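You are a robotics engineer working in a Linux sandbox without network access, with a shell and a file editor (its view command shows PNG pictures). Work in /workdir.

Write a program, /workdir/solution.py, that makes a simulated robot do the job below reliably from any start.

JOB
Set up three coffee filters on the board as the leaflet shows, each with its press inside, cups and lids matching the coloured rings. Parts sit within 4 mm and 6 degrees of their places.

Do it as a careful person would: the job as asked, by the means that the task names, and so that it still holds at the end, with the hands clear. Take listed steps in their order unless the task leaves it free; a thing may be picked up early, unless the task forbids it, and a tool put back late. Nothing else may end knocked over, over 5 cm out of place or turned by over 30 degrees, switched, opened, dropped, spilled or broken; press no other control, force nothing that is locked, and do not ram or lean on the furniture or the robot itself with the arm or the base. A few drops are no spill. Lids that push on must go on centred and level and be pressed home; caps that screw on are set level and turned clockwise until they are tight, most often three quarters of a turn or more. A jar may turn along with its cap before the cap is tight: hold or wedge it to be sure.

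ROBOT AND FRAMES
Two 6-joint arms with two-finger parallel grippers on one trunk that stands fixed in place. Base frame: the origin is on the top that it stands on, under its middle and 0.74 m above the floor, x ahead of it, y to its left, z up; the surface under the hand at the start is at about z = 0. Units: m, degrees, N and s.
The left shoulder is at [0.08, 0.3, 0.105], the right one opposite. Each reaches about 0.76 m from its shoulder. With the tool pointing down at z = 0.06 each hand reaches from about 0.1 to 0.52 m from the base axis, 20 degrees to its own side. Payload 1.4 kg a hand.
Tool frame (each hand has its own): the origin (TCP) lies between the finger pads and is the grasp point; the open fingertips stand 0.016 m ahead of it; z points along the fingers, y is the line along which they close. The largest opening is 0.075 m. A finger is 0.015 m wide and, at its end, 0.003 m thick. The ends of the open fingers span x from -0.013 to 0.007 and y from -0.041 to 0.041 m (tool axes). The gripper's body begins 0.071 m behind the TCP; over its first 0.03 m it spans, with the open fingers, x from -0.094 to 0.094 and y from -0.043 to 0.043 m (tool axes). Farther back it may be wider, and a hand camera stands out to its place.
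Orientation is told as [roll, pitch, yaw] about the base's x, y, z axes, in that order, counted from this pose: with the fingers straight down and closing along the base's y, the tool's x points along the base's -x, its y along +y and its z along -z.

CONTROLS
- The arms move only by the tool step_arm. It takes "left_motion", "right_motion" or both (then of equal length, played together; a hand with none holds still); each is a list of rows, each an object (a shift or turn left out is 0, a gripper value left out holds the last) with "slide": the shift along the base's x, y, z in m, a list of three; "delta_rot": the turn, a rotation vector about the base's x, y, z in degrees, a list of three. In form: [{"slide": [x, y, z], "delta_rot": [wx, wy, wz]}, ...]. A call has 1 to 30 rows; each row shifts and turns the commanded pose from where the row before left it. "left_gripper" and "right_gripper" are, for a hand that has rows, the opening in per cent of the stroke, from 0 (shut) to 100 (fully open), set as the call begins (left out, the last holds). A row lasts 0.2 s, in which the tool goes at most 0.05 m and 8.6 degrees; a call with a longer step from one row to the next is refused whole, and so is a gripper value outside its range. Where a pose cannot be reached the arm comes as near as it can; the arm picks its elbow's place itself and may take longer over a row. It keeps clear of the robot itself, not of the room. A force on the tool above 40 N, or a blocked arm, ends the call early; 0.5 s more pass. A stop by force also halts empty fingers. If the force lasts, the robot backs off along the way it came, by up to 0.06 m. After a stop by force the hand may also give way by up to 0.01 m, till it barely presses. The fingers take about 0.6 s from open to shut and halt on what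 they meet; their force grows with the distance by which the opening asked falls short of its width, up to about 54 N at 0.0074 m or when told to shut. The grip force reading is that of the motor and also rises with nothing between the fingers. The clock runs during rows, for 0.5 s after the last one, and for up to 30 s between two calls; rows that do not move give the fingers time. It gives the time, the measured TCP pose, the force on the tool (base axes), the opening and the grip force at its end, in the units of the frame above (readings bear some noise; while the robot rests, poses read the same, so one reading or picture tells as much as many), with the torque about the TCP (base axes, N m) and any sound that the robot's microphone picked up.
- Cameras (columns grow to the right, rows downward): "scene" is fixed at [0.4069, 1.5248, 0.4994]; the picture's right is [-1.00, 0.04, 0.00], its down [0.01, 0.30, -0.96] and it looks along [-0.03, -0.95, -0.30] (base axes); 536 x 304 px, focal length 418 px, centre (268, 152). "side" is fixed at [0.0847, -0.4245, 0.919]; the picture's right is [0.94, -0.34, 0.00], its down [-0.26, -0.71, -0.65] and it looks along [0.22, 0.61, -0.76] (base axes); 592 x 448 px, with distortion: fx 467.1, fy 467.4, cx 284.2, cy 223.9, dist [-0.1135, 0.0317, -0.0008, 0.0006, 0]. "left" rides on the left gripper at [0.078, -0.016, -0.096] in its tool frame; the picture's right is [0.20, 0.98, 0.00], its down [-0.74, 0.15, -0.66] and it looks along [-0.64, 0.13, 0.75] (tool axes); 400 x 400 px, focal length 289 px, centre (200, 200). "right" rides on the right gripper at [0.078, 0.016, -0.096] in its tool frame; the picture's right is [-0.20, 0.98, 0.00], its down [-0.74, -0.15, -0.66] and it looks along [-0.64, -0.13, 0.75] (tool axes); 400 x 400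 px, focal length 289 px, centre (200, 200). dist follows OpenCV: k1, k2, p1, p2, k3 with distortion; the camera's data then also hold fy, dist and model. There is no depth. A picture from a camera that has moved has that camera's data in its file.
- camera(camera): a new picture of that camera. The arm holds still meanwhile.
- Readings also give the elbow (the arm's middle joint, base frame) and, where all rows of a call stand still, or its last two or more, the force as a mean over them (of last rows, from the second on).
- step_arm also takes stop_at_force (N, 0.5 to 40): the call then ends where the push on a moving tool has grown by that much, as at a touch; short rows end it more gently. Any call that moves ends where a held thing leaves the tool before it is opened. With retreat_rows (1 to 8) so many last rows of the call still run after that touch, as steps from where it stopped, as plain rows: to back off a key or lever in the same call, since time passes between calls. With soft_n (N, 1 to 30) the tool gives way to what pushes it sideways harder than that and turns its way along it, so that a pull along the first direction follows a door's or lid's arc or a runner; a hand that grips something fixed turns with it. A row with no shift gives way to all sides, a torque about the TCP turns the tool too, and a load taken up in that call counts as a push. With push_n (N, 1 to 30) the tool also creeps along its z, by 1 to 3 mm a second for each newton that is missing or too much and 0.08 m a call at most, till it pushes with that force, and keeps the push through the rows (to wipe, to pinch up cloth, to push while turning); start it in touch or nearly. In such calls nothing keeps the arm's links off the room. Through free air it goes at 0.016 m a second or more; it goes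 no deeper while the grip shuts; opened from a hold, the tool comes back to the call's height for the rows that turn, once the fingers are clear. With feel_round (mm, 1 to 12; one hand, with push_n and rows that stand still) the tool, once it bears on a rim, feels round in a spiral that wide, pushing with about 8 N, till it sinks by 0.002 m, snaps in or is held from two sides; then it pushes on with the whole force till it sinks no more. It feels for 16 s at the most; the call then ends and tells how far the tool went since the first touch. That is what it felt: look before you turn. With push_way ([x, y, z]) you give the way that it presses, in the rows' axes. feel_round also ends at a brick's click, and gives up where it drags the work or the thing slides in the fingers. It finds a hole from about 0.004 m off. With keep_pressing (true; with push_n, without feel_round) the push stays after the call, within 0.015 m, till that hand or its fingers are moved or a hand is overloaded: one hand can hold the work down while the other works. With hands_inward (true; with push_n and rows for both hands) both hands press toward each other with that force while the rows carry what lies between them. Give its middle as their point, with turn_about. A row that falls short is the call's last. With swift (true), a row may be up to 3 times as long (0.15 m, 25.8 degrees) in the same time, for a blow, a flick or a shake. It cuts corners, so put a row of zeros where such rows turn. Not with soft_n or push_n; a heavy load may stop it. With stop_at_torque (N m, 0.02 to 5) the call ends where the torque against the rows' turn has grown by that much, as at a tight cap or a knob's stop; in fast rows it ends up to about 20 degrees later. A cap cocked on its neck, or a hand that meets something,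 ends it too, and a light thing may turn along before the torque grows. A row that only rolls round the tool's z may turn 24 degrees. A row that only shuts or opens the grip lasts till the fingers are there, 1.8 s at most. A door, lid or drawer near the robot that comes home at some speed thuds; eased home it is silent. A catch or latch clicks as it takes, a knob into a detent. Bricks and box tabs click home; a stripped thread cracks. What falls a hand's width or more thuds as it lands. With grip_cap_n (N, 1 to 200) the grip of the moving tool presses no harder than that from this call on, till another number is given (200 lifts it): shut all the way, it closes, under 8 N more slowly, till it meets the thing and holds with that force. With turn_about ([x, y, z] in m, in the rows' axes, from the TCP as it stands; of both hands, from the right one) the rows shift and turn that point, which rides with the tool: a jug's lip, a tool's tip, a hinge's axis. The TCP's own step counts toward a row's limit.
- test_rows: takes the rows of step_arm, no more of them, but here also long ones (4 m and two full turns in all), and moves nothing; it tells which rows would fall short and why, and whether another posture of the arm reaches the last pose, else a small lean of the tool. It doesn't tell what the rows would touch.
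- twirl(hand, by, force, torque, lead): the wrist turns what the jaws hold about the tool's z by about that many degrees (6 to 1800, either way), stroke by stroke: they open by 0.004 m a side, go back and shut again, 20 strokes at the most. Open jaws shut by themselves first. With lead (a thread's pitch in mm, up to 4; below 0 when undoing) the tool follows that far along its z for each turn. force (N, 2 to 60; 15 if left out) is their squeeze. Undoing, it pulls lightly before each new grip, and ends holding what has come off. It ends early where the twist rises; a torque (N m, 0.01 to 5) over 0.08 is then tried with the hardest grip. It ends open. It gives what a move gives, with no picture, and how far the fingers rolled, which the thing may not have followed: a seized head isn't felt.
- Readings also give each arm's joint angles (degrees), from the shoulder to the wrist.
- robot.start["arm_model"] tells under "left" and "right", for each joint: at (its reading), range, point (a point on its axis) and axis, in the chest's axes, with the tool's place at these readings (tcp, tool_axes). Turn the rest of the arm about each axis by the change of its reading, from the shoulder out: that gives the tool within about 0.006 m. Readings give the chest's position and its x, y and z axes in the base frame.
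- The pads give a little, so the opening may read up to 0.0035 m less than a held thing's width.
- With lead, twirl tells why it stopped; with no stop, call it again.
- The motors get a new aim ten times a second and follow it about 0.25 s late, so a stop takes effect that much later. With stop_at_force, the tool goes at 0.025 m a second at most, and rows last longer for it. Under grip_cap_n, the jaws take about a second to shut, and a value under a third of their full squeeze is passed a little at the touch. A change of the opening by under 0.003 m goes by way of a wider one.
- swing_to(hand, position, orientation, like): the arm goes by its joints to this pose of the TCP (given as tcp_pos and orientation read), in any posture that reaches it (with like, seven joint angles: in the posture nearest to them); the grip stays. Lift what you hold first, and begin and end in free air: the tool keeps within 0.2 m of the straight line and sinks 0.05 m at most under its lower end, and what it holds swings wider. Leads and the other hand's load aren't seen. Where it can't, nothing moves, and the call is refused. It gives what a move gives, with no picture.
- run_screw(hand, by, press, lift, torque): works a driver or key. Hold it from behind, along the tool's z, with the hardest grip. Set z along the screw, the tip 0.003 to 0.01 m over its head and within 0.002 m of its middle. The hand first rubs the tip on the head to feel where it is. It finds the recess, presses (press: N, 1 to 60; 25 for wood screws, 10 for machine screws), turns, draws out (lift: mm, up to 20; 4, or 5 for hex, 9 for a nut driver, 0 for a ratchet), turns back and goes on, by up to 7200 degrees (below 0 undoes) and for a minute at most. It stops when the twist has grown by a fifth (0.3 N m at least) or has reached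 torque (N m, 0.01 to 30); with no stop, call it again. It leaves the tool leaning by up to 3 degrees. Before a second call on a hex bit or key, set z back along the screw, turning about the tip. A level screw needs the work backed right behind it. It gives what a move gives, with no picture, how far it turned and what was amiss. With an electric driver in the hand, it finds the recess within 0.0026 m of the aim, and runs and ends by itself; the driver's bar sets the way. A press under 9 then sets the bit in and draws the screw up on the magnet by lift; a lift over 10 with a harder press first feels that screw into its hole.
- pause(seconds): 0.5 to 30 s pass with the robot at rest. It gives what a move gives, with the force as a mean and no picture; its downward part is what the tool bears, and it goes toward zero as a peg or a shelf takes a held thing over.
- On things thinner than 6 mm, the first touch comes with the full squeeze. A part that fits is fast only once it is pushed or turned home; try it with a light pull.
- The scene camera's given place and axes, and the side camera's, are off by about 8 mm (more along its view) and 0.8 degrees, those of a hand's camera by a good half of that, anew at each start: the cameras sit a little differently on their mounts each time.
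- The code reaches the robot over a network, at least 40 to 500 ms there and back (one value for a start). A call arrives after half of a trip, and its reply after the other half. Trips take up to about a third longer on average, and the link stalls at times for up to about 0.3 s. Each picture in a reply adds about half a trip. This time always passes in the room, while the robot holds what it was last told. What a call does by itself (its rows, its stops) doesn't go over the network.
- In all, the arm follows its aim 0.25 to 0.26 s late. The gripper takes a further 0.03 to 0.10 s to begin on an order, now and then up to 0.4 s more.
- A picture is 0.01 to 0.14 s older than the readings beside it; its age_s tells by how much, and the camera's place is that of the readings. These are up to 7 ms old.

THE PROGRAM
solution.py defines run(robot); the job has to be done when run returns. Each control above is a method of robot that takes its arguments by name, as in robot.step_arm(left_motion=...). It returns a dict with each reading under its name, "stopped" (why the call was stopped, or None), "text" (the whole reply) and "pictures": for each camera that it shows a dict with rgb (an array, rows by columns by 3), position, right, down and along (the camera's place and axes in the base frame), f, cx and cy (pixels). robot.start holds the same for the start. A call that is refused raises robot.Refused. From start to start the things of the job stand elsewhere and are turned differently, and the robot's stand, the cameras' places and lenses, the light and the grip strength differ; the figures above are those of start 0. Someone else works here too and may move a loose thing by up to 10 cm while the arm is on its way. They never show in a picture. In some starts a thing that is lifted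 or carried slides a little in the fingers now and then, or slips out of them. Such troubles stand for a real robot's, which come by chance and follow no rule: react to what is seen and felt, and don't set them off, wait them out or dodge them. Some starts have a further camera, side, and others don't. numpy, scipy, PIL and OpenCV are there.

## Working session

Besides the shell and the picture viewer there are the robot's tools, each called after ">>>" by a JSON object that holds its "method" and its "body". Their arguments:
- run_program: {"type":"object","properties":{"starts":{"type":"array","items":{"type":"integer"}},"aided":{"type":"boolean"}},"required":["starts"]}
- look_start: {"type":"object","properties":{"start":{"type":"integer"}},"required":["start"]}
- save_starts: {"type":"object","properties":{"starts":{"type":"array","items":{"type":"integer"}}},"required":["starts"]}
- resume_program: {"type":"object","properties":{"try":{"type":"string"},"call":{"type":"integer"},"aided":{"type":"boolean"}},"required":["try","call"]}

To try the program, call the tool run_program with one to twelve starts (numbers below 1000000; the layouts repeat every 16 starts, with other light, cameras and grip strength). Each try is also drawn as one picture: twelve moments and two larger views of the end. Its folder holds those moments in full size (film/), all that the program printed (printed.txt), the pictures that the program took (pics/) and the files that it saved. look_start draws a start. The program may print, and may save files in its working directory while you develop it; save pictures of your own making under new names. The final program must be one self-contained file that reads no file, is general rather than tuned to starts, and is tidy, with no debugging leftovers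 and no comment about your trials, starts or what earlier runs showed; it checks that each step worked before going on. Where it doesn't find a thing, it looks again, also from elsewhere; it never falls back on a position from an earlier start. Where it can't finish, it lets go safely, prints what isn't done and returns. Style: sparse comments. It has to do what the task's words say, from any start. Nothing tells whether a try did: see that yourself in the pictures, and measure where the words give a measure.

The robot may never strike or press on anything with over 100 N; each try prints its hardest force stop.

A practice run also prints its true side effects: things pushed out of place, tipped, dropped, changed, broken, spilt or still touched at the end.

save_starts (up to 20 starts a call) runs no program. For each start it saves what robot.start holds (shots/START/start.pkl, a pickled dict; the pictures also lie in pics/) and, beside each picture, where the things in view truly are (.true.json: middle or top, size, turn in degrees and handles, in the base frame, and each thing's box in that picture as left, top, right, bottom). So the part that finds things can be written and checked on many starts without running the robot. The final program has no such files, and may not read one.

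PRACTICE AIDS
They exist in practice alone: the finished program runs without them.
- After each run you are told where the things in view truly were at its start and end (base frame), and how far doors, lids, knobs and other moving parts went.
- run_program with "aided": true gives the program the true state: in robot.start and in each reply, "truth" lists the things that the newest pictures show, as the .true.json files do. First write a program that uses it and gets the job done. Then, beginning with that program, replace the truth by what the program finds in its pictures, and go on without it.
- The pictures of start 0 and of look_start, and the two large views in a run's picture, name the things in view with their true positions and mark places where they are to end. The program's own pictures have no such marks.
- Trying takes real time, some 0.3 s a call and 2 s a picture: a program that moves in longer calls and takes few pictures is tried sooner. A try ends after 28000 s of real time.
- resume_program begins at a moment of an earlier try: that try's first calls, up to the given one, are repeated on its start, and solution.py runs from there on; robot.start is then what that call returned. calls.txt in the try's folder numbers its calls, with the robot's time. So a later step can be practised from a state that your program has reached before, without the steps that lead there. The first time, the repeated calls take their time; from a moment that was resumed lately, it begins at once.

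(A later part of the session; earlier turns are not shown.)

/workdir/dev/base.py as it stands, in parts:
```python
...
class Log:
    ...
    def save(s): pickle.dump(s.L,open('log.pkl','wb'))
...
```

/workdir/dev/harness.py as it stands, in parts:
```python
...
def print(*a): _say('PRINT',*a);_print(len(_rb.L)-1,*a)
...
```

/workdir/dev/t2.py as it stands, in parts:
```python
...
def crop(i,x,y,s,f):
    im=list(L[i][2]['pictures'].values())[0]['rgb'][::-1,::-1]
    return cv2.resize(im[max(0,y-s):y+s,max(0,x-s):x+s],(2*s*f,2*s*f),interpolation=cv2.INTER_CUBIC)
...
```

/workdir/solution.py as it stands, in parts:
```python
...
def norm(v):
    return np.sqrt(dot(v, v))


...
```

>>> {"method": "run_program", "body": {"starts": [82,83,84,85,86,87,88,89,90,91,92,93]}}

```text
start 82: the program ran to its end; ended at 767 s after 403 calls; force stops 0; side effects: none; picture: runs/029_start82/film.png
truly, at the start (base frame, m): milk glass middle [0.345, 0.504, 0.038], turned -164.0 degrees; red filter cup middle [0.073, 0.067, 0.029], turned -137.0 degrees; filter press middle [0.305, 0.351, 0.014], turned -143.0 degrees; red filter lid middle [0.181, 0.229, 0.014], turned -121.0 degrees; milk glass middle [0.256, 0.006, 0.038], turned -138.0 degrees; gold filter cup middle [0.542, 0.495, 0.029], turned -117.0 degrees; filter press middle [0.288, 0.27, 0.014], turned -137.0 degrees; gold filter lid middle [0.106, 0.175, 0.014], turned -140.0 degrees; milk glass middle [0.556, 0.359, 0.038], turned -142.0 degrees; green filter cup middle [0.143, -0.065, 0.029], turned -139.0 degrees; filter press middle [0.382, 0.378, 0.014], turned -121.0 degrees; green filter lid middle [0.441, 0.435, 0.014], turned -142.0 degrees; coffee board middle [0.385,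 0.209, 0.016], turned -135.0 degrees; condensed milk tin middle [0.364, -0.421, 0.043], turned -117.0 degrees; roast coffee tin middle [0.293, -0.491, 0.043], turned -113.0 degrees; leaflet middle [0.566, -0.049, 0.133], turned -136.0 degrees
truly, at the end (base frame, m): milk glass middle [0.312, 0.134, 0.057], turned 125.0 degrees; red filter cup middle [0.46, 0.283, 0.117], turned -11.0 degrees; filter press middle [0.313, 0.134, 0.124], turned 172.0 degrees; red filter lid middle [0.461, 0.283, 0.154], turned -130.0 degrees; milk glass middle [0.386, 0.208, 0.057], turned -96.0 degrees; gold filter cup middle [0.387, 0.208, 0.117], turned -156.0 degrees; filter press middle [0.387, 0.207, 0.124], turned -145.0 degrees; gold filter lid middle [0.387, 0.208, 0.154], turned -114.0 degrees; milk glass middle [0.46, 0.283, 0.057], turned -150.0 degrees; green filter cup middle [0.313, 0.134, 0.117], turned -94.0 degrees; filter press middle [0.46, 0.284, 0.124], turned -142.0 degrees; green filter lid middle [0.313, 0.133, 0.154], turned 165.0 degrees; roast coffee tin middle [0.293, -0.491, 0.043], turned -113.0 degrees; condensed milk tin middle [0.364, -0.421, 0.043], turned -117.0 degrees; coffee board middle [0.385, 0.209, 0.016], turned -135.0 degrees; leaflet middle [0.566, -0.049, 0.133], turned -136.0 degrees
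no posture to set the red lid down
All three filters are set up.

start 83: the program ran to its end; ended at 588 s after 363 calls; force stops 0; side effects: none; picture: runs/029_start83/film.png
truly, at the start (base frame, m): milk glass middle [0.481, 0.548, 0.038], turned -163.0 degrees; red filter cup middle [0.046, 0.097, 0.029], turned -129.0 degrees; filter press middle [0.329, 0.314, 0.014], turned -143.0 degrees; red filter lid middle [0.184, 0.234, 0.014], turned -158.0 degrees; milk glass middle [0.298, -0.024, 0.038], turned -132.0 degrees; gold filter cup middle [0.604, 0.509, 0.029], turned -119.0 degrees; filter press middle [0.286, 0.249, 0.014], turned -139.0 degrees; gold filter lid middle [0.142, 0.136, 0.014], turned -141.0 degrees; milk glass middle [0.556, 0.354, 0.038], turned -123.0 degrees; green filter cup middle [0.146, -0.052, 0.029], turned -141.0 degrees; filter press middle [0.29, 0.397, 0.014], turned -114.0 degrees; green filter lid middle [0.451, 0.45, 0.014], turned -142.0 degrees; coffee board middle [0.385, 0.209, 0.016], turned -135.0 degrees; condensed milk tin middle [0.364, -0.421, 0.043], turned -117.0 degrees; roast coffee tin middle [0.293, -0.491, 0.043], turned -113.0 degrees; leaflet middle [0.633, -0.011, 0.133], turned -137.0 degrees
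truly, at the end (base frame, m): milk glass middle [0.311, 0.134, 0.057], turned 134.0 degrees; red filter cup middle [0.461, 0.282, 0.117], turned -46.0 degrees; filter press middle [0.462, 0.282, 0.124], turned -159.0 degrees; red filter lid middle [0.461, 0.282, 0.154], turned -168.0 degrees; milk glass middle [0.385, 0.209, 0.057], turned -104.0 degrees; gold filter cup middle [0.386, 0.209, 0.117], turned -155.0 degrees; filter press middle [0.387, 0.209, 0.124], turned -156.0 degrees; gold filter lid middle [0.386, 0.208, 0.154], turned -114.0 degrees; milk glass middle [0.461, 0.282, 0.057], turned -132.0 degrees; green filter cup middle [0.312, 0.134, 0.117], turned -98.0 degrees; filter press middle [0.312, 0.134, 0.124], turned -169.0 degrees; green filter lid middle [0.312, 0.134, 0.154], turned 164.0 degrees; roast coffee tin middle [0.293, -0.491, 0.043], turned -113.0 degrees; condensed milk tin middle [0.364, -0.421, 0.043], turned -117.0 degrees; coffee board middle [0.385, 0.209, 0.016], turned -135.0 degrees; peppercorn tin middle [0.032, -0.753, 0.043], turned -157.0 degrees
the red cup is not where it was
All three filters are set up.

start 84: the program ran to its end; ended at 761 s after 480 calls; force stops 0; side effects: none; picture: runs/029_start84/film.png
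truly, at the start (base frame, m): milk glass middle [0.478, 0.529, 0.038], turned -141.0 degrees; red filter cup middle [0.052, 0.148, 0.029], turned -116.0 degrees; filter press middle [0.319, 0.335, 0.014], turned -138.0 degrees; red filter lid middle [0.206, 0.22, 0.014], turned -114.0 degrees; milk glass middle [0.226, 0.018, 0.038], turned -129.0 degrees; gold filter cup middle [0.713, 0.384, 0.029], turned -169.0 degrees; filter press middle [0.295, 0.261, 0.014], turned -130.0 degrees; gold filter lid middle [0.113, 0.111, 0.014], turned -125.0 degrees; milk glass middle [0.572, 0.232, 0.038], turned -115.0 degrees; green filter cup middle [0.295, -0.057, 0.029], turned -131.0 degrees; filter press middle [0.395, 0.372, 0.014], turned -125.0 degrees; green filter lid middle [0.345, 0.447, 0.014], turned -121.0 degrees; coffee board middle [0.385, 0.209, 0.016], turned -135.0 degrees; condensed milk tin middle [0.364, -0.421, 0.043], turned -117.0 degrees; roast coffee tin middle [0.293, -0.491, 0.043], turned -113.0 degrees; leaflet middle [0.663, -0.006, 0.133], turned -137.0 degrees
truly, at the end (base frame, m): milk glass middle [0.311, 0.134, 0.057], turned 158.0 degrees; red filter cup middle [0.461, 0.282, 0.117], turned 44.0 degrees; filter press middle [0.311, 0.132, 0.124], turned -179.0 degrees; red filter lid middle [0.461, 0.282, 0.154], turned -115.0 degrees; milk glass middle [0.386, 0.208, 0.057], turned -86.0 degrees; gold filter cup middle [0.386, 0.208, 0.117], turned 159.0 degrees; filter press middle [0.386, 0.208, 0.124], turned -136.0 degrees; gold filter lid middle [0.387, 0.208, 0.154], turned -83.0 degrees; milk glass middle [0.46, 0.282, 0.057], turned -78.0 degrees; green filter cup middle [0.311, 0.133, 0.117], turned -117.0 degrees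; filter press middle [0.46, 0.282, 0.124], turned -104.0 degrees; green filter lid middle [0.312, 0.133, 0.154], turned 179.0 degrees; roast coffee tin middle [0.293, -0.491, 0.043], turned -113.0 degrees; condensed milk tin middle [0.364, -0.421, 0.043], turned -117.0 degrees; coffee board middle [0.385, 0.209, 0.016], turned -135.0 degrees; peppercorn tin middle [0.032, -0.753, 0.043], turned -157.0 degrees
the glass does not go into its place
the red cup is not where it was
All three filters are set up.

start 85: the program ran to its end; ended at 608 s after 405 calls; force stops 0; side effects: none; picture: runs/029_start85/film.png
truly, at the start (base frame, m): milk glass middle [0.088, -0.127, 0.038], turned -41.0 degrees; red filter cup middle [0.555, -0.509, 0.029], turned -13.0 degrees; filter press middle [0.286, -0.265, 0.014], turned -38.0 degrees; red filter lid middle [0.36, -0.375, 0.014], turned -27.0 degrees; milk glass middle [0.603, -0.322, 0.038], turned -66.0 degrees; gold filter cup middle [0.135, 0.044, 0.029], turned -37.0 degrees; filter press middle [0.386, -0.287, 0.014], turned -41.0 degrees; gold filter lid middle [0.474, -0.416, 0.014], turned -50.0 degrees; milk glass middle [0.292, -0.004, 0.038], turned -29.0 degrees; green filter cup middle [0.699, -0.427, 0.029], turned -34.0 degrees; filter press middle [0.224, -0.219, 0.014], turned -24.0 degrees; green filter lid middle [0.198, -0.048, 0.014], turned -48.0 degrees; leaflet middle [0.571, 0.152, 0.133], turned -58.0 degrees; coffee board middle [0.428, -0.18, 0.016], turned -45.0 degrees
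truly, at the end (base frame, m): milk glass middle [0.501, -0.255, 0.057], turned -101.0 degrees; red filter cup middle [0.353, -0.106, 0.117], turned 43.0 degrees; filter press middle [0.501, -0.254, 0.124], turned -40.0 degrees; red filter lid middle [0.354, -0.106, 0.154], turned 19.0 degrees; milk glass middle [0.429, -0.18, 0.057], turned -31.0 degrees; gold filter cup middle [0.429, -0.18, 0.117], turned -97.0 degrees; filter press middle [0.429, -0.18, 0.124], turned -11.0 degrees; gold filter lid middle [0.429, -0.179, 0.154], turned -17.0 degrees; milk glass middle [0.353, -0.106, 0.057], turned -52.0 degrees; green filter cup middle [0.502, -0.254, 0.117], turned -17.0 degrees; filter press middle [0.353, -0.106, 0.124], turned 4.0 degrees; green filter lid middle [0.502, -0.254, 0.154], turned -102.0 degrees; coffee board middle [0.428, -0.18, 0.016], turned -45.0 degrees; lamp oil bottle middle [0.074, 0.781, 0.103], turned -23.0 degrees
All three filters are set up.

start 86: the program ran to its end; ended at 655 s after 414 calls; force stops 0; side effects: none; picture: runs/029_start86/film.png
truly, at the start (base frame, m): milk glass middle [0.112, -0.048, 0.038], turned -47.0 degrees; red filter cup middle [0.611, -0.51, 0.029], turned -38.0 degrees; filter press middle [0.322, -0.225, 0.014], turned -48.0 degrees; red filter lid middle [0.431, -0.361, 0.014], turned -39.0 degrees; milk glass middle [0.63, -0.3, 0.038], turned -41.0 degrees; gold filter cup middle [0.144, 0.061, 0.029], turned -26.0 degrees; filter press middle [0.362, -0.284, 0.014], turned -59.0 degrees; gold filter lid middle [0.316, -0.425, 0.014], turned -71.0 degrees; milk glass middle [0.238, -0.024, 0.038], turned -43.0 degrees; green filter cup middle [0.702, -0.442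, 0.029], turned -20.0 degrees; filter press middle [0.256, -0.268, 0.014], turned -52.0 degrees; green filter lid middle [0.168, -0.207, 0.014], turned -14.0 degrees; coffee board middle [0.428, -0.18, 0.016], turned -45.0 degrees; leaflet middle [0.59, 0.04, 0.133], turned -27.0 degrees
truly, at the end (base frame, m): milk glass middle [0.501, -0.255, 0.057], turned -172.0 degrees; red filter cup middle [0.353, -0.107, 0.117], turned 18.0 degrees; filter press middle [0.353, -0.107, 0.124], turned -16.0 degrees; red filter lid middle [0.354, -0.106, 0.154], turned 10.0 degrees; milk glass middle [0.428, -0.181, 0.057], turned 1.0 degrees; gold filter cup middle [0.428, -0.181, 0.117], turned -84.0 degrees; filter press middle [0.428, -0.18, 0.124], turned -54.0 degrees; gold filter lid middle [0.427, -0.18, 0.154], turned -26.0 degrees; milk glass middle [0.354, -0.107, 0.057], turned -66.0 degrees; green filter cup middle [0.502, -0.254, 0.117], turned -2.0 degrees; filter press middle [0.501, -0.254, 0.124], turned -36.0 degrees; green filter lid middle [0.503, -0.254, 0.154], turned -16.0 degrees; coffee board middle [0.428, -0.18, 0.016], turned -45.0 degrees; lamp oil bottle middle [0.074, 0.781, 0.103], turned -23.0 degrees; leaflet middle [0.59, 0.04, 0.133], turned -27.0 degrees
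the glass is not where it was
the glass slipped out
All three filters are set up.

start 87: the program ran to its end; ended at 529 s after 351 calls; force stops 0; side effects: none; picture: runs/029_start87/film.png
truly, at the start (base frame, m): milk glass middle [0.489, 0.541, 0.038], turned -111.0 degrees; red filter cup middle [0.097, 0.062, 0.029], turned -127.0 degrees; filter press middle [0.295, 0.34, 0.014], turned -132.0 degrees; red filter lid middle [0.182, 0.234, 0.014], turned -132.0 degrees; milk glass middle [0.212, 0.045, 0.038], turned -124.0 degrees; gold filter cup middle [0.671, 0.448, 0.029], turned -100.0 degrees; filter press middle [0.243, 0.284, 0.014], turned -121.0 degrees; gold filter lid middle [0.137, 0.15, 0.014], turned -137.0 degrees; milk glass middle [0.576, 0.358, 0.038], turned -111.0 degrees; green filter cup middle [0.184, -0.097, 0.029], turned -166.0 degrees; filter press middle [0.337, 0.423, 0.014], turned -159.0 degrees; green filter lid middle [0.406, 0.495, 0.014], turned -146.0 degrees; condensed milk tin middle [0.364, -0.421, 0.043], turned -117.0 degrees; roast coffee tin middle [0.293, -0.491, 0.043], turned -113.0 degrees; leaflet middle [0.641, 0.005, 0.133], turned -137.0 degrees
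truly, at the end (base frame, m): milk glass middle [0.312, 0.135, 0.057], turned -173.0 degrees; red filter cup middle [0.46, 0.283, 0.117], turned -9.0 degrees; filter press middle [0.46, 0.282, 0.124], turned -143.0 degrees; red filter lid middle [0.461, 0.284, 0.154], turned -142.0 degrees; milk glass middle [0.384, 0.209, 0.057], turned -81.0 degrees; gold filter cup middle [0.385, 0.209, 0.117], turned -130.0 degrees; filter press middle [0.386, 0.208, 0.124], turned -152.0 degrees; gold filter lid middle [0.385, 0.209, 0.154], turned -120.0 degrees; milk glass middle [0.46, 0.283, 0.057], turned -119.0 degrees; green filter cup middle [0.311, 0.135, 0.117], turned -132.0 degrees; filter press middle [0.311, 0.134, 0.124], turned 144.0 degrees; green filter lid middle [0.312, 0.134, 0.154], turned 152.0 degrees; roast coffee tin middle [0.293, -0.491, 0.043], turned -113.0 degrees; condensed milk tin middle [0.364, -0.421, 0.043], turned -117.0 degrees; coffee board middle [0.385, 0.209, 0.016], turned -135.0 degrees; peppercorn tin middle [0.032, -0.753, 0.043], turned -157.0 degrees
All three filters are set up.

start 88: the program ran to its end; ended at 697 s after 371 calls; force stops 0; side effects: none; picture: runs/029_start88/film.png
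truly, at the start (base frame, m): milk glass middle [0.474, 0.548, 0.038], turned -143.0 degrees; red filter cup middle [0.03, 0.148, 0.029], turned -117.0 degrees; filter press middle [0.349, 0.325, 0.014], turned -129.0 degrees; red filter lid middle [0.192, 0.23, 0.014], turned -132.0 degrees; milk glass middle [0.246, 0.043, 0.038], turned -142.0 degrees; gold filter cup middle [0.704, 0.417, 0.029], turned -121.0 degrees; filter press middle [0.262, 0.303, 0.014], turned -159.0 degrees; gold filter lid middle [0.183, 0.095, 0.014], turned -131.0 degrees; milk glass middle [0.524, 0.382, 0.038], turned -140.0 degrees; green filter cup middle [0.177, -0.052, 0.029], turned -116.0 degrees; filter press middle [0.383, 0.399, 0.014], turned -138.0 degrees; green filter lid middle [0.463, 0.447, 0.014], turned -137.0 degrees; coffee board middle [0.385, 0.209, 0.016], turned -135.0 degrees; condensed milk tin middle [0.364, -0.421, 0.043], turned -117.0 degrees; roast coffee tin middle [0.293, -0.491, 0.043], turned -113.0 degrees; leaflet middle [0.584, 0.044, 0.133], turned -128.0 degrees
truly, at the end (base frame, m): milk glass middle [0.31, 0.135, 0.057], turned 156.0 degrees; red filter cup middle [0.46, 0.283, 0.117], turned -47.0 degrees; filter press middle [0.46, 0.282, 0.124], turned -137.0 degrees; red filter lid middle [0.461, 0.282, 0.154], turned -141.0 degrees; milk glass middle [0.385, 0.21, 0.057], turned -74.0 degrees; gold filter cup middle [0.386, 0.21, 0.117], turned -143.0 degrees; filter press middle [0.387, 0.209, 0.124], turned 169.0 degrees; gold filter lid middle [0.387, 0.209, 0.154], turned -88.0 degrees; milk glass middle [0.46, 0.283, 0.057], turned -151.0 degrees; green filter cup middle [0.31, 0.135, 0.117], turned -78.0 degrees; filter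 press middle [0.311, 0.135, 0.124], turned 172.0 degrees; green filter lid middle [0.311, 0.135, 0.154], turned 170.0 degrees; roast coffee tin middle [0.293, -0.491, 0.043], turned -113.0 degrees; condensed milk tin middle [0.364, -0.421, 0.043], turned -117.0 degrees; coffee board middle [0.385, 0.209, 0.016], turned -135.0 degrees; peppercorn tin middle [0.032, -0.753, 0.043], turned -157.0 degrees
All three filters are set up.

start 89: the program ran to its end; ended at 626 s after 403 calls; force stops 0; side effects: none; picture: runs/029_start89/film.png
truly, at the start (base frame, m): milk glass middle [0.104, -0.165, 0.038], turned -58.0 degrees; red filter cup middle [0.52, -0.53, 0.029], turned -34.0 degrees; filter press middle [0.318, -0.252, 0.014], turned -48.0 degrees; red filter lid middle [0.297, -0.351, 0.014], turned -22.0 degrees; milk glass middle [0.618, -0.324, 0.038], turned -55.0 degrees; gold filter cup middle [0.156, 0.051, 0.029], turned -42.0 degrees; filter press middle [0.38, -0.299, 0.014], turned -51.0 degrees; gold filter lid middle [0.422, -0.469, 0.014], turned -72.0 degrees; milk glass middle [0.281, 0.009, 0.038], turned -30.0 degrees; green filter cup middle [0.698, -0.424, 0.029], turned -62.0 degrees; filter press middle [0.259, -0.196, 0.014], turned -58.0 degrees; green filter lid middle [0.183, -0.094, 0.014], turned -79.0 degrees; leaflet middle [0.572, 0.14, 0.133], turned -30.0 degrees
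truly, at the end (base frame, m): milk glass middle [0.503, -0.254, 0.057], turned -93.0 degrees; red filter cup middle [0.354, -0.105, 0.117], turned 25.0 degrees; filter press middle [0.502, -0.254, 0.124], turned -52.0 degrees; red filter lid middle [0.353, -0.105, 0.154], turned 22.0 degrees; milk glass middle [0.428, -0.181, 0.057], turned -22.0 degrees; gold filter cup middle [0.428, -0.181, 0.117], turned -102.0 degrees; filter press middle [0.428, -0.18, 0.124], turned -34.0 degrees; gold filter lid middle [0.427, -0.18, 0.154], turned -29.0 degrees; milk glass middle [0.353, -0.105, 0.057], turned -51.0 degrees; green filter cup middle [0.503, -0.254, 0.117], turned -46.0 degrees; filter press middle [0.353, -0.106, 0.124], turned -53.0 degrees; green filter lid middle [0.504, -0.254, 0.154], turned -131.0 degrees; coffee board middle [0.428, -0.18, 0.016], turned -45.0 degrees; lamp oil bottle middle [0.074, 0.781, 0.103], turned -23.0 degrees
All three filters are set up.

start 90: the program ran to its end; ended at 760 s after 394 calls; force stops 0; side effects: none; picture: runs/029_start90/film.png
truly, at the start (base frame, m): milk glass middle [0.054, -0.095, 0.038], turned -41.0 degrees; red filter cup middle [0.435, -0.625, 0.029], turned -73.0 degrees; filter press middle [0.214, -0.347, 0.014], turned -34.0 degrees; red filter lid middle [0.273, -0.437, 0.014], turned -37.0 degrees; milk glass middle [0.572, -0.36, 0.038], turned -7.0 degrees; gold filter cup middle [0.13, 0.057, 0.029], turned -52.0 degrees; filter press middle [0.255, -0.291, 0.014], turned -46.0 degrees; gold filter lid middle [0.483, -0.457, 0.014], turned -58.0 degrees; milk glass middle [0.219, -0.062, 0.038], turned -24.0 degrees; green filter cup middle [0.563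, -0.575, 0.029], turned -52.0 degrees; filter press middle [0.17, -0.25, 0.014], turned -39.0 degrees; green filter lid middle [0.151, -0.145, 0.014], turned -30.0 degrees; leaflet middle [0.572, 0.031, 0.133], turned -44.0 degrees; coffee board middle [0.357, -0.251, 0.016], turned -45.0 degrees
truly, at the end (base frame, m): milk glass middle [0.432, -0.325, 0.057], turned -162.0 degrees; red filter cup middle [0.283, -0.177, 0.117], turned 1.0 degrees; filter press middle [0.358, -0.25, 0.124], turned 26.0 degrees; red filter lid middle [0.283, -0.177, 0.154], turned 29.0 degrees; milk glass middle [0.358, -0.25, 0.057], turned -25.0 degrees; gold filter cup middle [0.357, -0.25, 0.117], turned -114.0 degrees; filter press middle [0.284, -0.178, 0.124], turned -59.0 degrees; gold filter lid middle [0.358, -0.251, 0.154], turned -28.0 degrees; milk glass middle [0.283, -0.178, 0.057], turned -53.0 degrees; green filter cup middle [0.432, -0.325, 0.117], turned -26.0 degrees; filter press middle [0.433, -0.325, 0.124], turned 19.0 degrees; green filter lid middle [0.432, -0.325, 0.154], turned -74.0 degrees; coffee board middle [0.357, -0.251, 0.016], turned -45.0 degrees; lamp oil bottle middle [0.004, 0.711, 0.103], turned -23.0 degrees; leaflet middle [0.572, 0.031, 0.133], turned -44.0 degrees
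All three filters are set up.

start 91: the program ran to its end; ended at 719 s after 362 calls; force stops 0; side effects: none; picture: runs/029_start91/film.png
truly, at the start (base frame, m): milk glass middle [0.016, -0.106, 0.038], turned -50.0 degrees; red filter cup middle [0.517, -0.5, 0.029], turned -62.0 degrees; filter press middle [0.237, -0.239, 0.014], turned -47.0 degrees; red filter lid middle [0.318, -0.374, 0.014], turned -68.0 degrees; milk glass middle [0.545, -0.303, 0.038], turned -32.0 degrees; gold filter cup middle [0.124, 0.057, 0.029], turned -36.0 degrees; filter press middle [0.277, -0.296, 0.014], turned -42.0 degrees; gold filter lid middle [0.378, -0.445, 0.014], turned -31.0 degrees; milk glass middle [0.222, 0.021, 0.038], turned -46.0 degrees; green filter cup middle [0.635, -0.436, 0.029], turned -76.0 degrees; filter press middle [0.171, -0.206, 0.014], turned -43.0 degrees; green filter lid middle [0.11, -0.135, 0.014], turned -69.0 degrees; leaflet middle [0.527, 0.027, 0.133], turned -25.0 degrees
truly, at the end (base frame, m): milk glass middle [0.432, -0.254, 0.057], turned -81.0 degrees; red filter cup middle [0.283, -0.105, 0.117], turned 5.0 degrees; filter press middle [0.283, -0.106, 0.124], turned 1.0 degrees; red filter lid middle [0.284, -0.105, 0.154], turned -9.0 degrees; milk glass middle [0.358, -0.181, 0.057], turned 1.0 degrees; gold filter cup middle [0.358, -0.18, 0.117], turned -134.0 degrees; filter press middle [0.359, -0.18, 0.124], turned -10.0 degrees; gold filter lid middle [0.358, -0.18, 0.154], turned 17.0 degrees; milk glass middle [0.284, -0.106, 0.057], turned -68.0 degrees; green filter cup middle [0.433, -0.255, 0.117], turned -36.0 degrees; filter press middle [0.432, -0.255, 0.124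], turned -43.0 degrees; green filter lid middle [0.432, -0.254, 0.154], turned -109.0 degrees; coffee board middle [0.357, -0.18, 0.016], turned -45.0 degrees; leaflet middle [0.527, 0.027, 0.133], turned -25.0 degrees; lamp oil bottle middle [0.004, 0.781, 0.103], turned -23.0 degrees
the glass is not where it was
All three filters are set up.

start 92: the program ran to its end; ended at 625 s after 382 calls; force stops 0; side effects: none; picture: runs/029_start92/film.png
truly, at the start (base frame, m): milk glass middle [0.523, 0.512, 0.038], turned -167.0 degrees; red filter cup middle [0.051, 0.142, 0.029], turned -117.0 degrees; filter press middle [0.353, 0.311, 0.014], turned -163.0 degrees; red filter lid middle [0.228, 0.179, 0.014], turned -132.0 degrees; milk glass middle [0.348, -0.066, 0.038], turned -97.0 degrees; gold filter cup middle [0.749, 0.373, 0.029], turned -136.0 degrees; filter press middle [0.315, 0.226, 0.014], turned -121.0 degrees; gold filter lid middle [0.194, 0.07, 0.014], turned -148.0 degrees; milk glass middle [0.621, 0.282, 0.038], turned -126.0 degrees; green filter cup middle [0.153, -0.038, 0.029], turned -100.0 degrees; filter press middle [0.428, 0.346, 0.014], turned -125.0 degrees; green filter lid middle [0.583, 0.397, 0.014], turned -121.0 degrees; coffee board middle [0.421, 0.173, 0.016], turned -135.0 degrees; condensed milk tin middle [0.4, -0.456, 0.043], turned -117.0 degrees; roast coffee tin middle [0.329, -0.527, 0.043], turned -113.0 degrees; leaflet middle [0.654, -0.133, 0.133], turned -134.0 degrees
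truly, at the end (base frame, m): milk glass middle [0.347, 0.098, 0.057], turned 132.0 degrees; red filter cup middle [0.496, 0.247, 0.117], turned -62.0 degrees; filter press middle [0.348, 0.098, 0.124], turned 159.0 degrees; red filter lid middle [0.496, 0.247, 0.154], turned -122.0 degrees; milk glass middle [0.422, 0.173, 0.057], turned -74.0 degrees; gold filter cup middle [0.422, 0.173, 0.117], turned -162.0 degrees; filter press middle [0.423, 0.173, 0.124], turned -123.0 degrees; gold filter lid middle [0.423, 0.172, 0.154], turned -106.0 degrees; milk glass middle [0.496, 0.248, 0.057], turned -131.0 degrees; green filter cup middle [0.347, 0.099, 0.117], turned -60.0 degrees; filter press middle [0.495, 0.247, 0.124], turned -155.0 degrees; green filter lid middle [0.347, 0.099, 0.154], turned -168.0 degrees; roast coffee tin middle [0.329, -0.527, 0.043], turned -113.0 degrees; condensed milk tin middle [0.4, -0.456, 0.043], turned -117.0 degrees; coffee board middle [0.421, 0.173, 0.016], turned -135.0 degrees; peppercorn tin middle [0.067, -0.788, 0.043], turned -157.0 degrees
All three filters are set up.

start 93: the program ran to its end; ended at 561 s after 349 calls; force stops 0; side effects: none; picture: runs/029_start93/film.png
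truly, at the start (base frame, m): milk glass middle [0.063, -0.155, 0.038], turned -31.0 degrees; red filter cup middle [0.509, -0.531, 0.029], turned -47.0 degrees; filter press middle [0.244, -0.251, 0.014], turned -53.0 degrees; red filter lid middle [0.369, -0.346, 0.014], turned -45.0 degrees; milk glass middle [0.551, -0.334, 0.038], turned -45.0 degrees; gold filter cup middle [0.117, 0.091, 0.029], turned -23.0 degrees; filter press middle [0.312, -0.298, 0.014], turned -50.0 degrees; gold filter lid middle [0.43, -0.441, 0.014], turned -40.0 degrees; milk glass middle [0.192, 0.004, 0.038], turned -46.0 degrees; green filter cup middle [0.648, -0.397, 0.029], turned -56.0 degrees; filter press middle [0.181, -0.172, 0.014], turned -43.0 degrees; green filter lid middle [0.111, -0.094, 0.014], turned -43.0 degrees; coffee board middle [0.357, -0.18, 0.016], turned -45.0 degrees; leaflet middle [0.608, 0.019, 0.133], turned -45.0 degrees
truly, at the end (base frame, m): milk glass middle [0.43, -0.255, 0.057], turned -88.0 degrees; red filter cup middle [0.283, -0.106, 0.117], turned 24.0 degrees; filter press middle [0.43, -0.255, 0.124], turned -41.0 degrees; red filter lid middle [0.283, -0.106, 0.154], turned -34.0 degrees; milk glass middle [0.356, -0.18, 0.057], turned -13.0 degrees; gold filter cup middle [0.357, -0.179, 0.117], turned -88.0 degrees; filter press middle [0.358, -0.179, 0.124], turned -28.0 degrees; gold filter lid middle [0.358, -0.179, 0.154], turned 5.0 degrees; milk glass middle [0.283, -0.106, 0.057], turned -71.0 degrees; green filter cup middle [0.431, -0.255, 0.117], turned -20.0 degrees; filter press middle [0.283, -0.106, 0.124], turned -26.0 degrees; green filter lid middle [0.432, -0.255, 0.154], turned -111.0 degrees; coffee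 board middle [0.357, -0.18, 0.016], turned -45.0 degrees; lamp oil bottle middle [0.004, 0.781, 0.103], turned -23.0 degrees
All three filters are set up.
```

```bash
cd /workdir; python - <<'E'
import numpy as np
T={82:((.385,.209,-135),"312 134 57;460 283 117;313 134 124;461 283 154;386 208 57;387 208 117;387 207 124;387 208 154;460 283 57;313 134 117;460 284 124;313 133 154"),
83:((.385,.209,-135),"311 134 57;461 282 117;462 282 124;461 282 154;385 209 57;386 209 117;387 209 124;386 208 154;461 282 57;312 134 117;312 134 124;312 134 154"),
84:((.385,.209,-135),"311 134 57;461 282 117;311 132 124;461 282 154;386 208 57;386 208 117;386 208 124;387 208 154;460 282 57;311 133 117;460 282 124;312 133 154"),
85:((.428,-.18,-45),"501 -255 57;353 -106 117;501 -254 124;354 -106 154;429 -180 57;429 -180 117;429 -180 124;429 -179 154;353 -106 57;502 -254 117;353 -106 124;502 -254 154"),
86:((.428,-.18,-45),"501 -255 57;353 -107 117;353 -107 124;354 -106 154;428 -181 57;428 -181 117;428 -180 124;427 -180 154;354 -107 57;502 -254 117;501 -254 124;503 -254 154"),
87:((.385,.209,-135),"312 135 57;460 283 117;460 282 124;461 284 154;384 209 57;385 209 117;386 208 124;385 209 154;460 283 57;311 135 117;311 134 124;312 134 154"),
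88:((.385,.209,-135),"310 135 57;460 283 117;460 282 124;461 282 154;385 210 57;386 210 117;387 209 124;387 209 154;460 283 57;310 135 117;311 135 124;311 135 154"),
89:((.428,-.18,-45),"503 -254 57;354 -105 117;502 -254 124;353 -105 154;428 -181 57;428 -181 117;428 -180 124;427 -180 154;353 -105 57;503 -254 117;353 -106 124;504 -254 154"),
90:((.357,-.251,-45),"432 -325 57;283 -177 117;358 -250 124;283 -177 154;358 -250 57;357 -250 117;284 -178 124;358 -251 154;283 -178 57;432 -325 117;433 -325 124;432 -325 154"),
91:((.357,-.18,-45),"432 -254 57;283 -105 117;283 -106 124;284 -105 154;358 -181 57;358 -180 117;359 -180 124;358 -180 154;284 -106 57;433 -255 117;432 -255 124;432 -254 154"),
92:((.421,.173,-135),"347 98 57;496 247 117;348 98 124;496 247 154;422 173 57;422 173 117;423 173 124;423 172 154;496 248 57;347 99 117;495 247 124;347 99 154"),
93:((.357,-.18,-45),"430 -255 57;283 -106 117;430 -255 124;283 -106 154;356 -180 57;357 -179 117;358 -179 124;358 -179 154;283 -106 57;431 -255 117;283 -106 124;432 -255 154")}
for s,((x,y,a),t) in T.items():
    P=np.array([r.split() for r in t.split(';')],float);u=np.array([np.cos(np.radians(a)),np.sin(np.radians(a))])
    rings=np.array([x,y])*1000+np.outer([-105,0,105],u);d=np.linalg.norm(P[:,None,:2]-rings,axis=2)
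    k=d.argmin(1);print(s,'worst mm %.1f'%d.min(1).max(),all(sorted(P[k==i,2])==[57,117,124,154] for i in range(3)),all(k[1::4]==k[3::4]))
from PIL import Image,ImageDraw
import glob
W=Image.new('RGB',(1500,1020))
for i,s in enumerate(range(82,94)):
    f=sorted(glob.glob(f'/workdir/runs/029_start{s}/film/*.png'))
    for j,p in enumerate((f[1],f[-1])):
        im=Image.open(p).convert('RGB');w,h=im.size
        im=im.crop((int(w*.3),int(h*.25),int(w*.75),int(h*.95))).resize((250,255))
        ImageDraw.Draw(im).text((3,3),str(s),fill='yellow');W.paste(im,((i%3)*500+j*250,(i//3)*255))
W.save('/workdir/view/r29.png')
E
head -5 runs/029_start84/calls.txt; ls runs/029_start84/pics | head -5; ls runs/029_start84/pics | wc -l; grep -n -iE "left the|slip|thud|stopped" runs/029_start8[246]/calls.txt | head; md5sum solution.py runs/029_start93/solution.py
```

```text
82 worst mm 2.8 True True
83 worst mm 3.0 True True
84 worst mm 2.8 True True
85 worst mm 1.5 True True
86 worst mm 1.5 True True
87 worst mm 1.9 True True
88 worst mm 2.2 True True
89 worst mm 1.8 True True
90 worst mm 1.8 True True
91 worst mm 2.0 True True
92 worst mm 2.2 True True
93 worst mm 1.5 True True
1 2.8 s step_arm
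2 3.7 s swing_to
3 6.4 s step_arm
4 7.3 s swing_to
5 10.3 s step_arm
000_left.json
000_left.png
000_right.json
000_right.png
000_scene.json
328
a44fe4b1dc44e91c9449264bebdce6ac  solution.py
a44fe4b1dc44e91c9449264bebdce6ac  runs/029_start93/solution.py
```

View /workdir/view/r29.png

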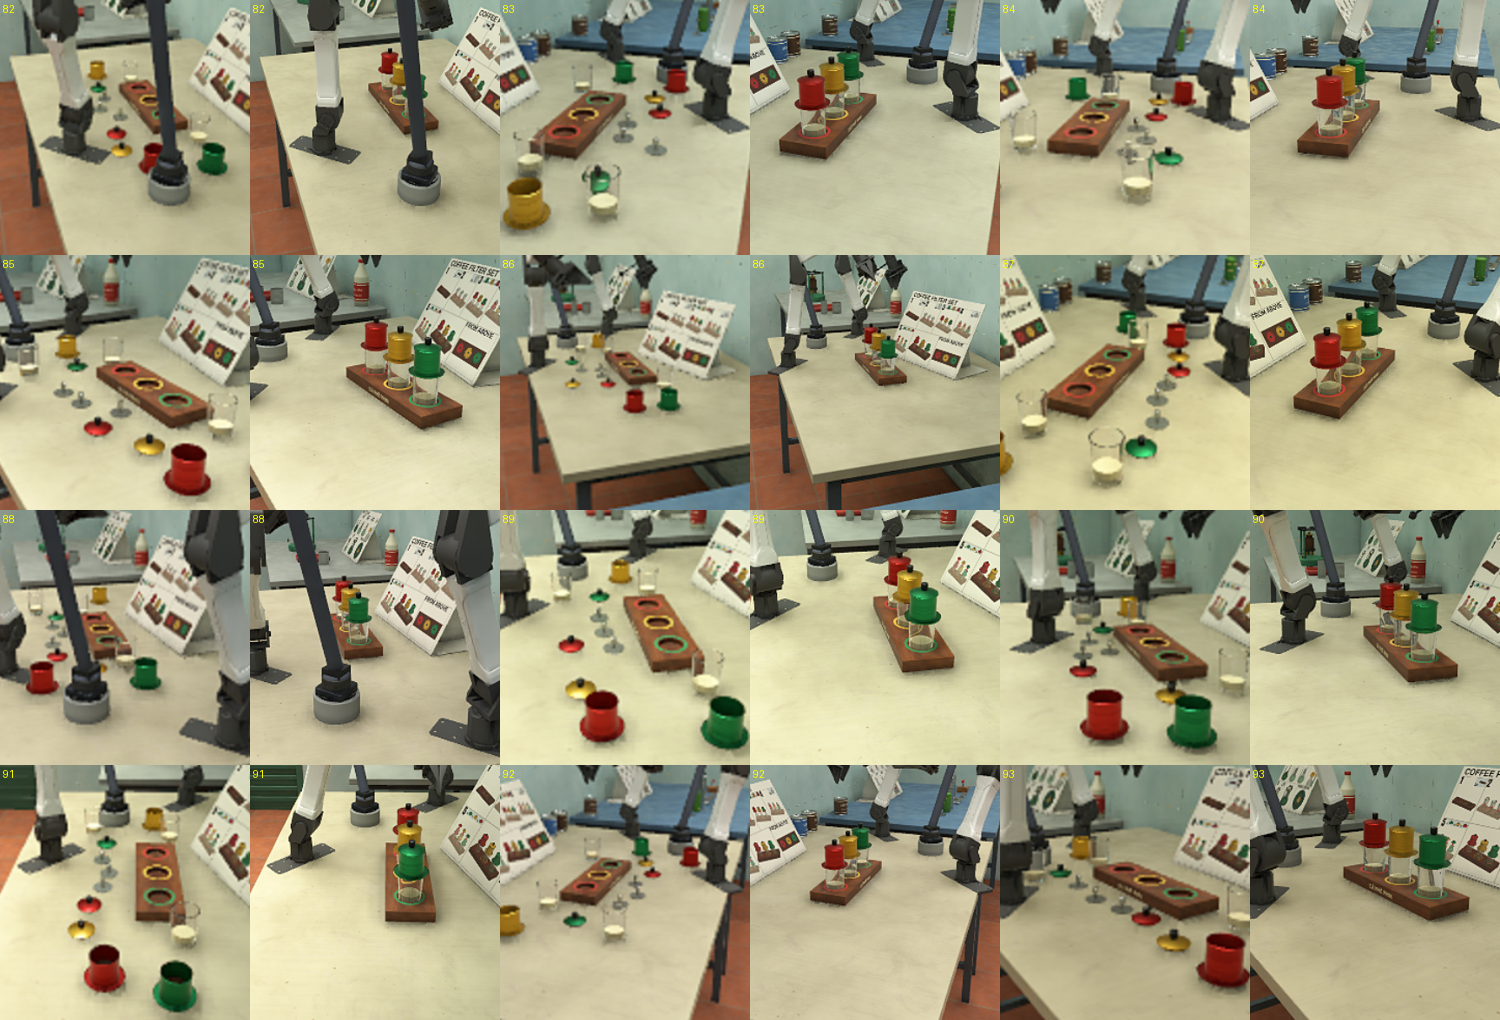

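```bash
cd /workdir; python - <<'E'
from PIL import Image,ImageDraw
import glob,os
for s,h,a,b,st in ((84,'left',8,64,1),(86,'right',8,64,1)):
    f=sorted(glob.glob(f'runs/029_start{s}/pics/*_{h}.png'))[a:b:st]
    W=Image.new('RGB',(1600,1400))
    for i,p in enumerate(f):
        im=Image.open(p).convert('RGB').resize((200,200));ImageDraw.Draw(im).text((3,3),os.path.basename(p)[:3],fill='red');W.paste(im,((i%8)*200,(i//8)*200))
    W.save(f'view/s{s}.png')
E
sed -n 20,140p runs/029_start84/calls.txt | awk '{printf "%s:%s:%s ",$1,$2,substr($4,1,4)}'
```

```text
20:44.0:came 21:45.4:test 22:48.1:step 23:48.2:came 24:50.4:test 25:57.0:step 26:58.3:step 27:58.4:came 28:61.6:step 29:61.8:came 30:64.8:step 31:64.9:came 32:67.5:step 33:67.7:came 34:69.7:test 35:73.4:step 36:73.5:came 37:76.4:step 38:76.5:came 39:77.8:step 40:78.8:step 41:79.9:step 42:80.0:came 43:82.5:step 44:84.5:step 45:86.8:step 46:89.3:step 47:91.8:step 48:91.9:came 49:95.0:step 50:95.5:test 51:96.9:step 52:97.0:came 53:99.9:step 54:100.0:came 55:102.8:step 56:103.9:step 57:104.9:step 58:106.0:step 59:106.1:came 60:109.1:step 61:111.2:step 62:112.2:step 63:112.3:came 64:115.7:step 65:115.9:test 66:116.9:step 67:117.1:came 68:120.0:step 69:120.1:came 70:121.8:step 71:122.9:step 72:124.0:step 73:125.0:step 74:125.2:came 75:127.6:step 76:128.7:step 77:130.8:step 78:131.8:step 79:132.9:step 80:133.0:came 81:135.9:step 82:136.0:test 83:137.1:step 84:137.2:came 85:140.1:step 86:140.3:came 87:142.0:step 88:143.0:step 89:143.2:came 90:146.1:step 91:148.2:step 92:149.2:step 93:150.3:step 94:150.5:came 95:153.3:step 96:153.5:test 97:154.6:step 98:154.7:came 99:157.6:step 100:157.7:came 101:159.4:step 102:160.5:step 103:161.5:step 104:161.7:came 105:164.6:step 106:166.6:step 107:167.7:step 108:168.7:step 109:168.9:came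 110:172.2:step 111:173.3:test 112:176.9:step 113:177.1:came 114:180.0:step 115:180.1:came 116:182.9:step 117:183.9:step 118:184.1:came 119:186.4:step 120:189.5:step 121:189.6:came 122:191.2:test 123:194.3:step 124:194.5:came 125:197.5:step 126:197.7:came 127:200.7:step 128:200.9:came 129:204.0:step 130:204.1:came 131:205.8:test 132:209.2:step 133:209.4:came 134:212.4:step 135:212.6:came 136:213.8:step 137:214.9:step 138:215.9:step 139:217.0:step 140:218.0:step 
```

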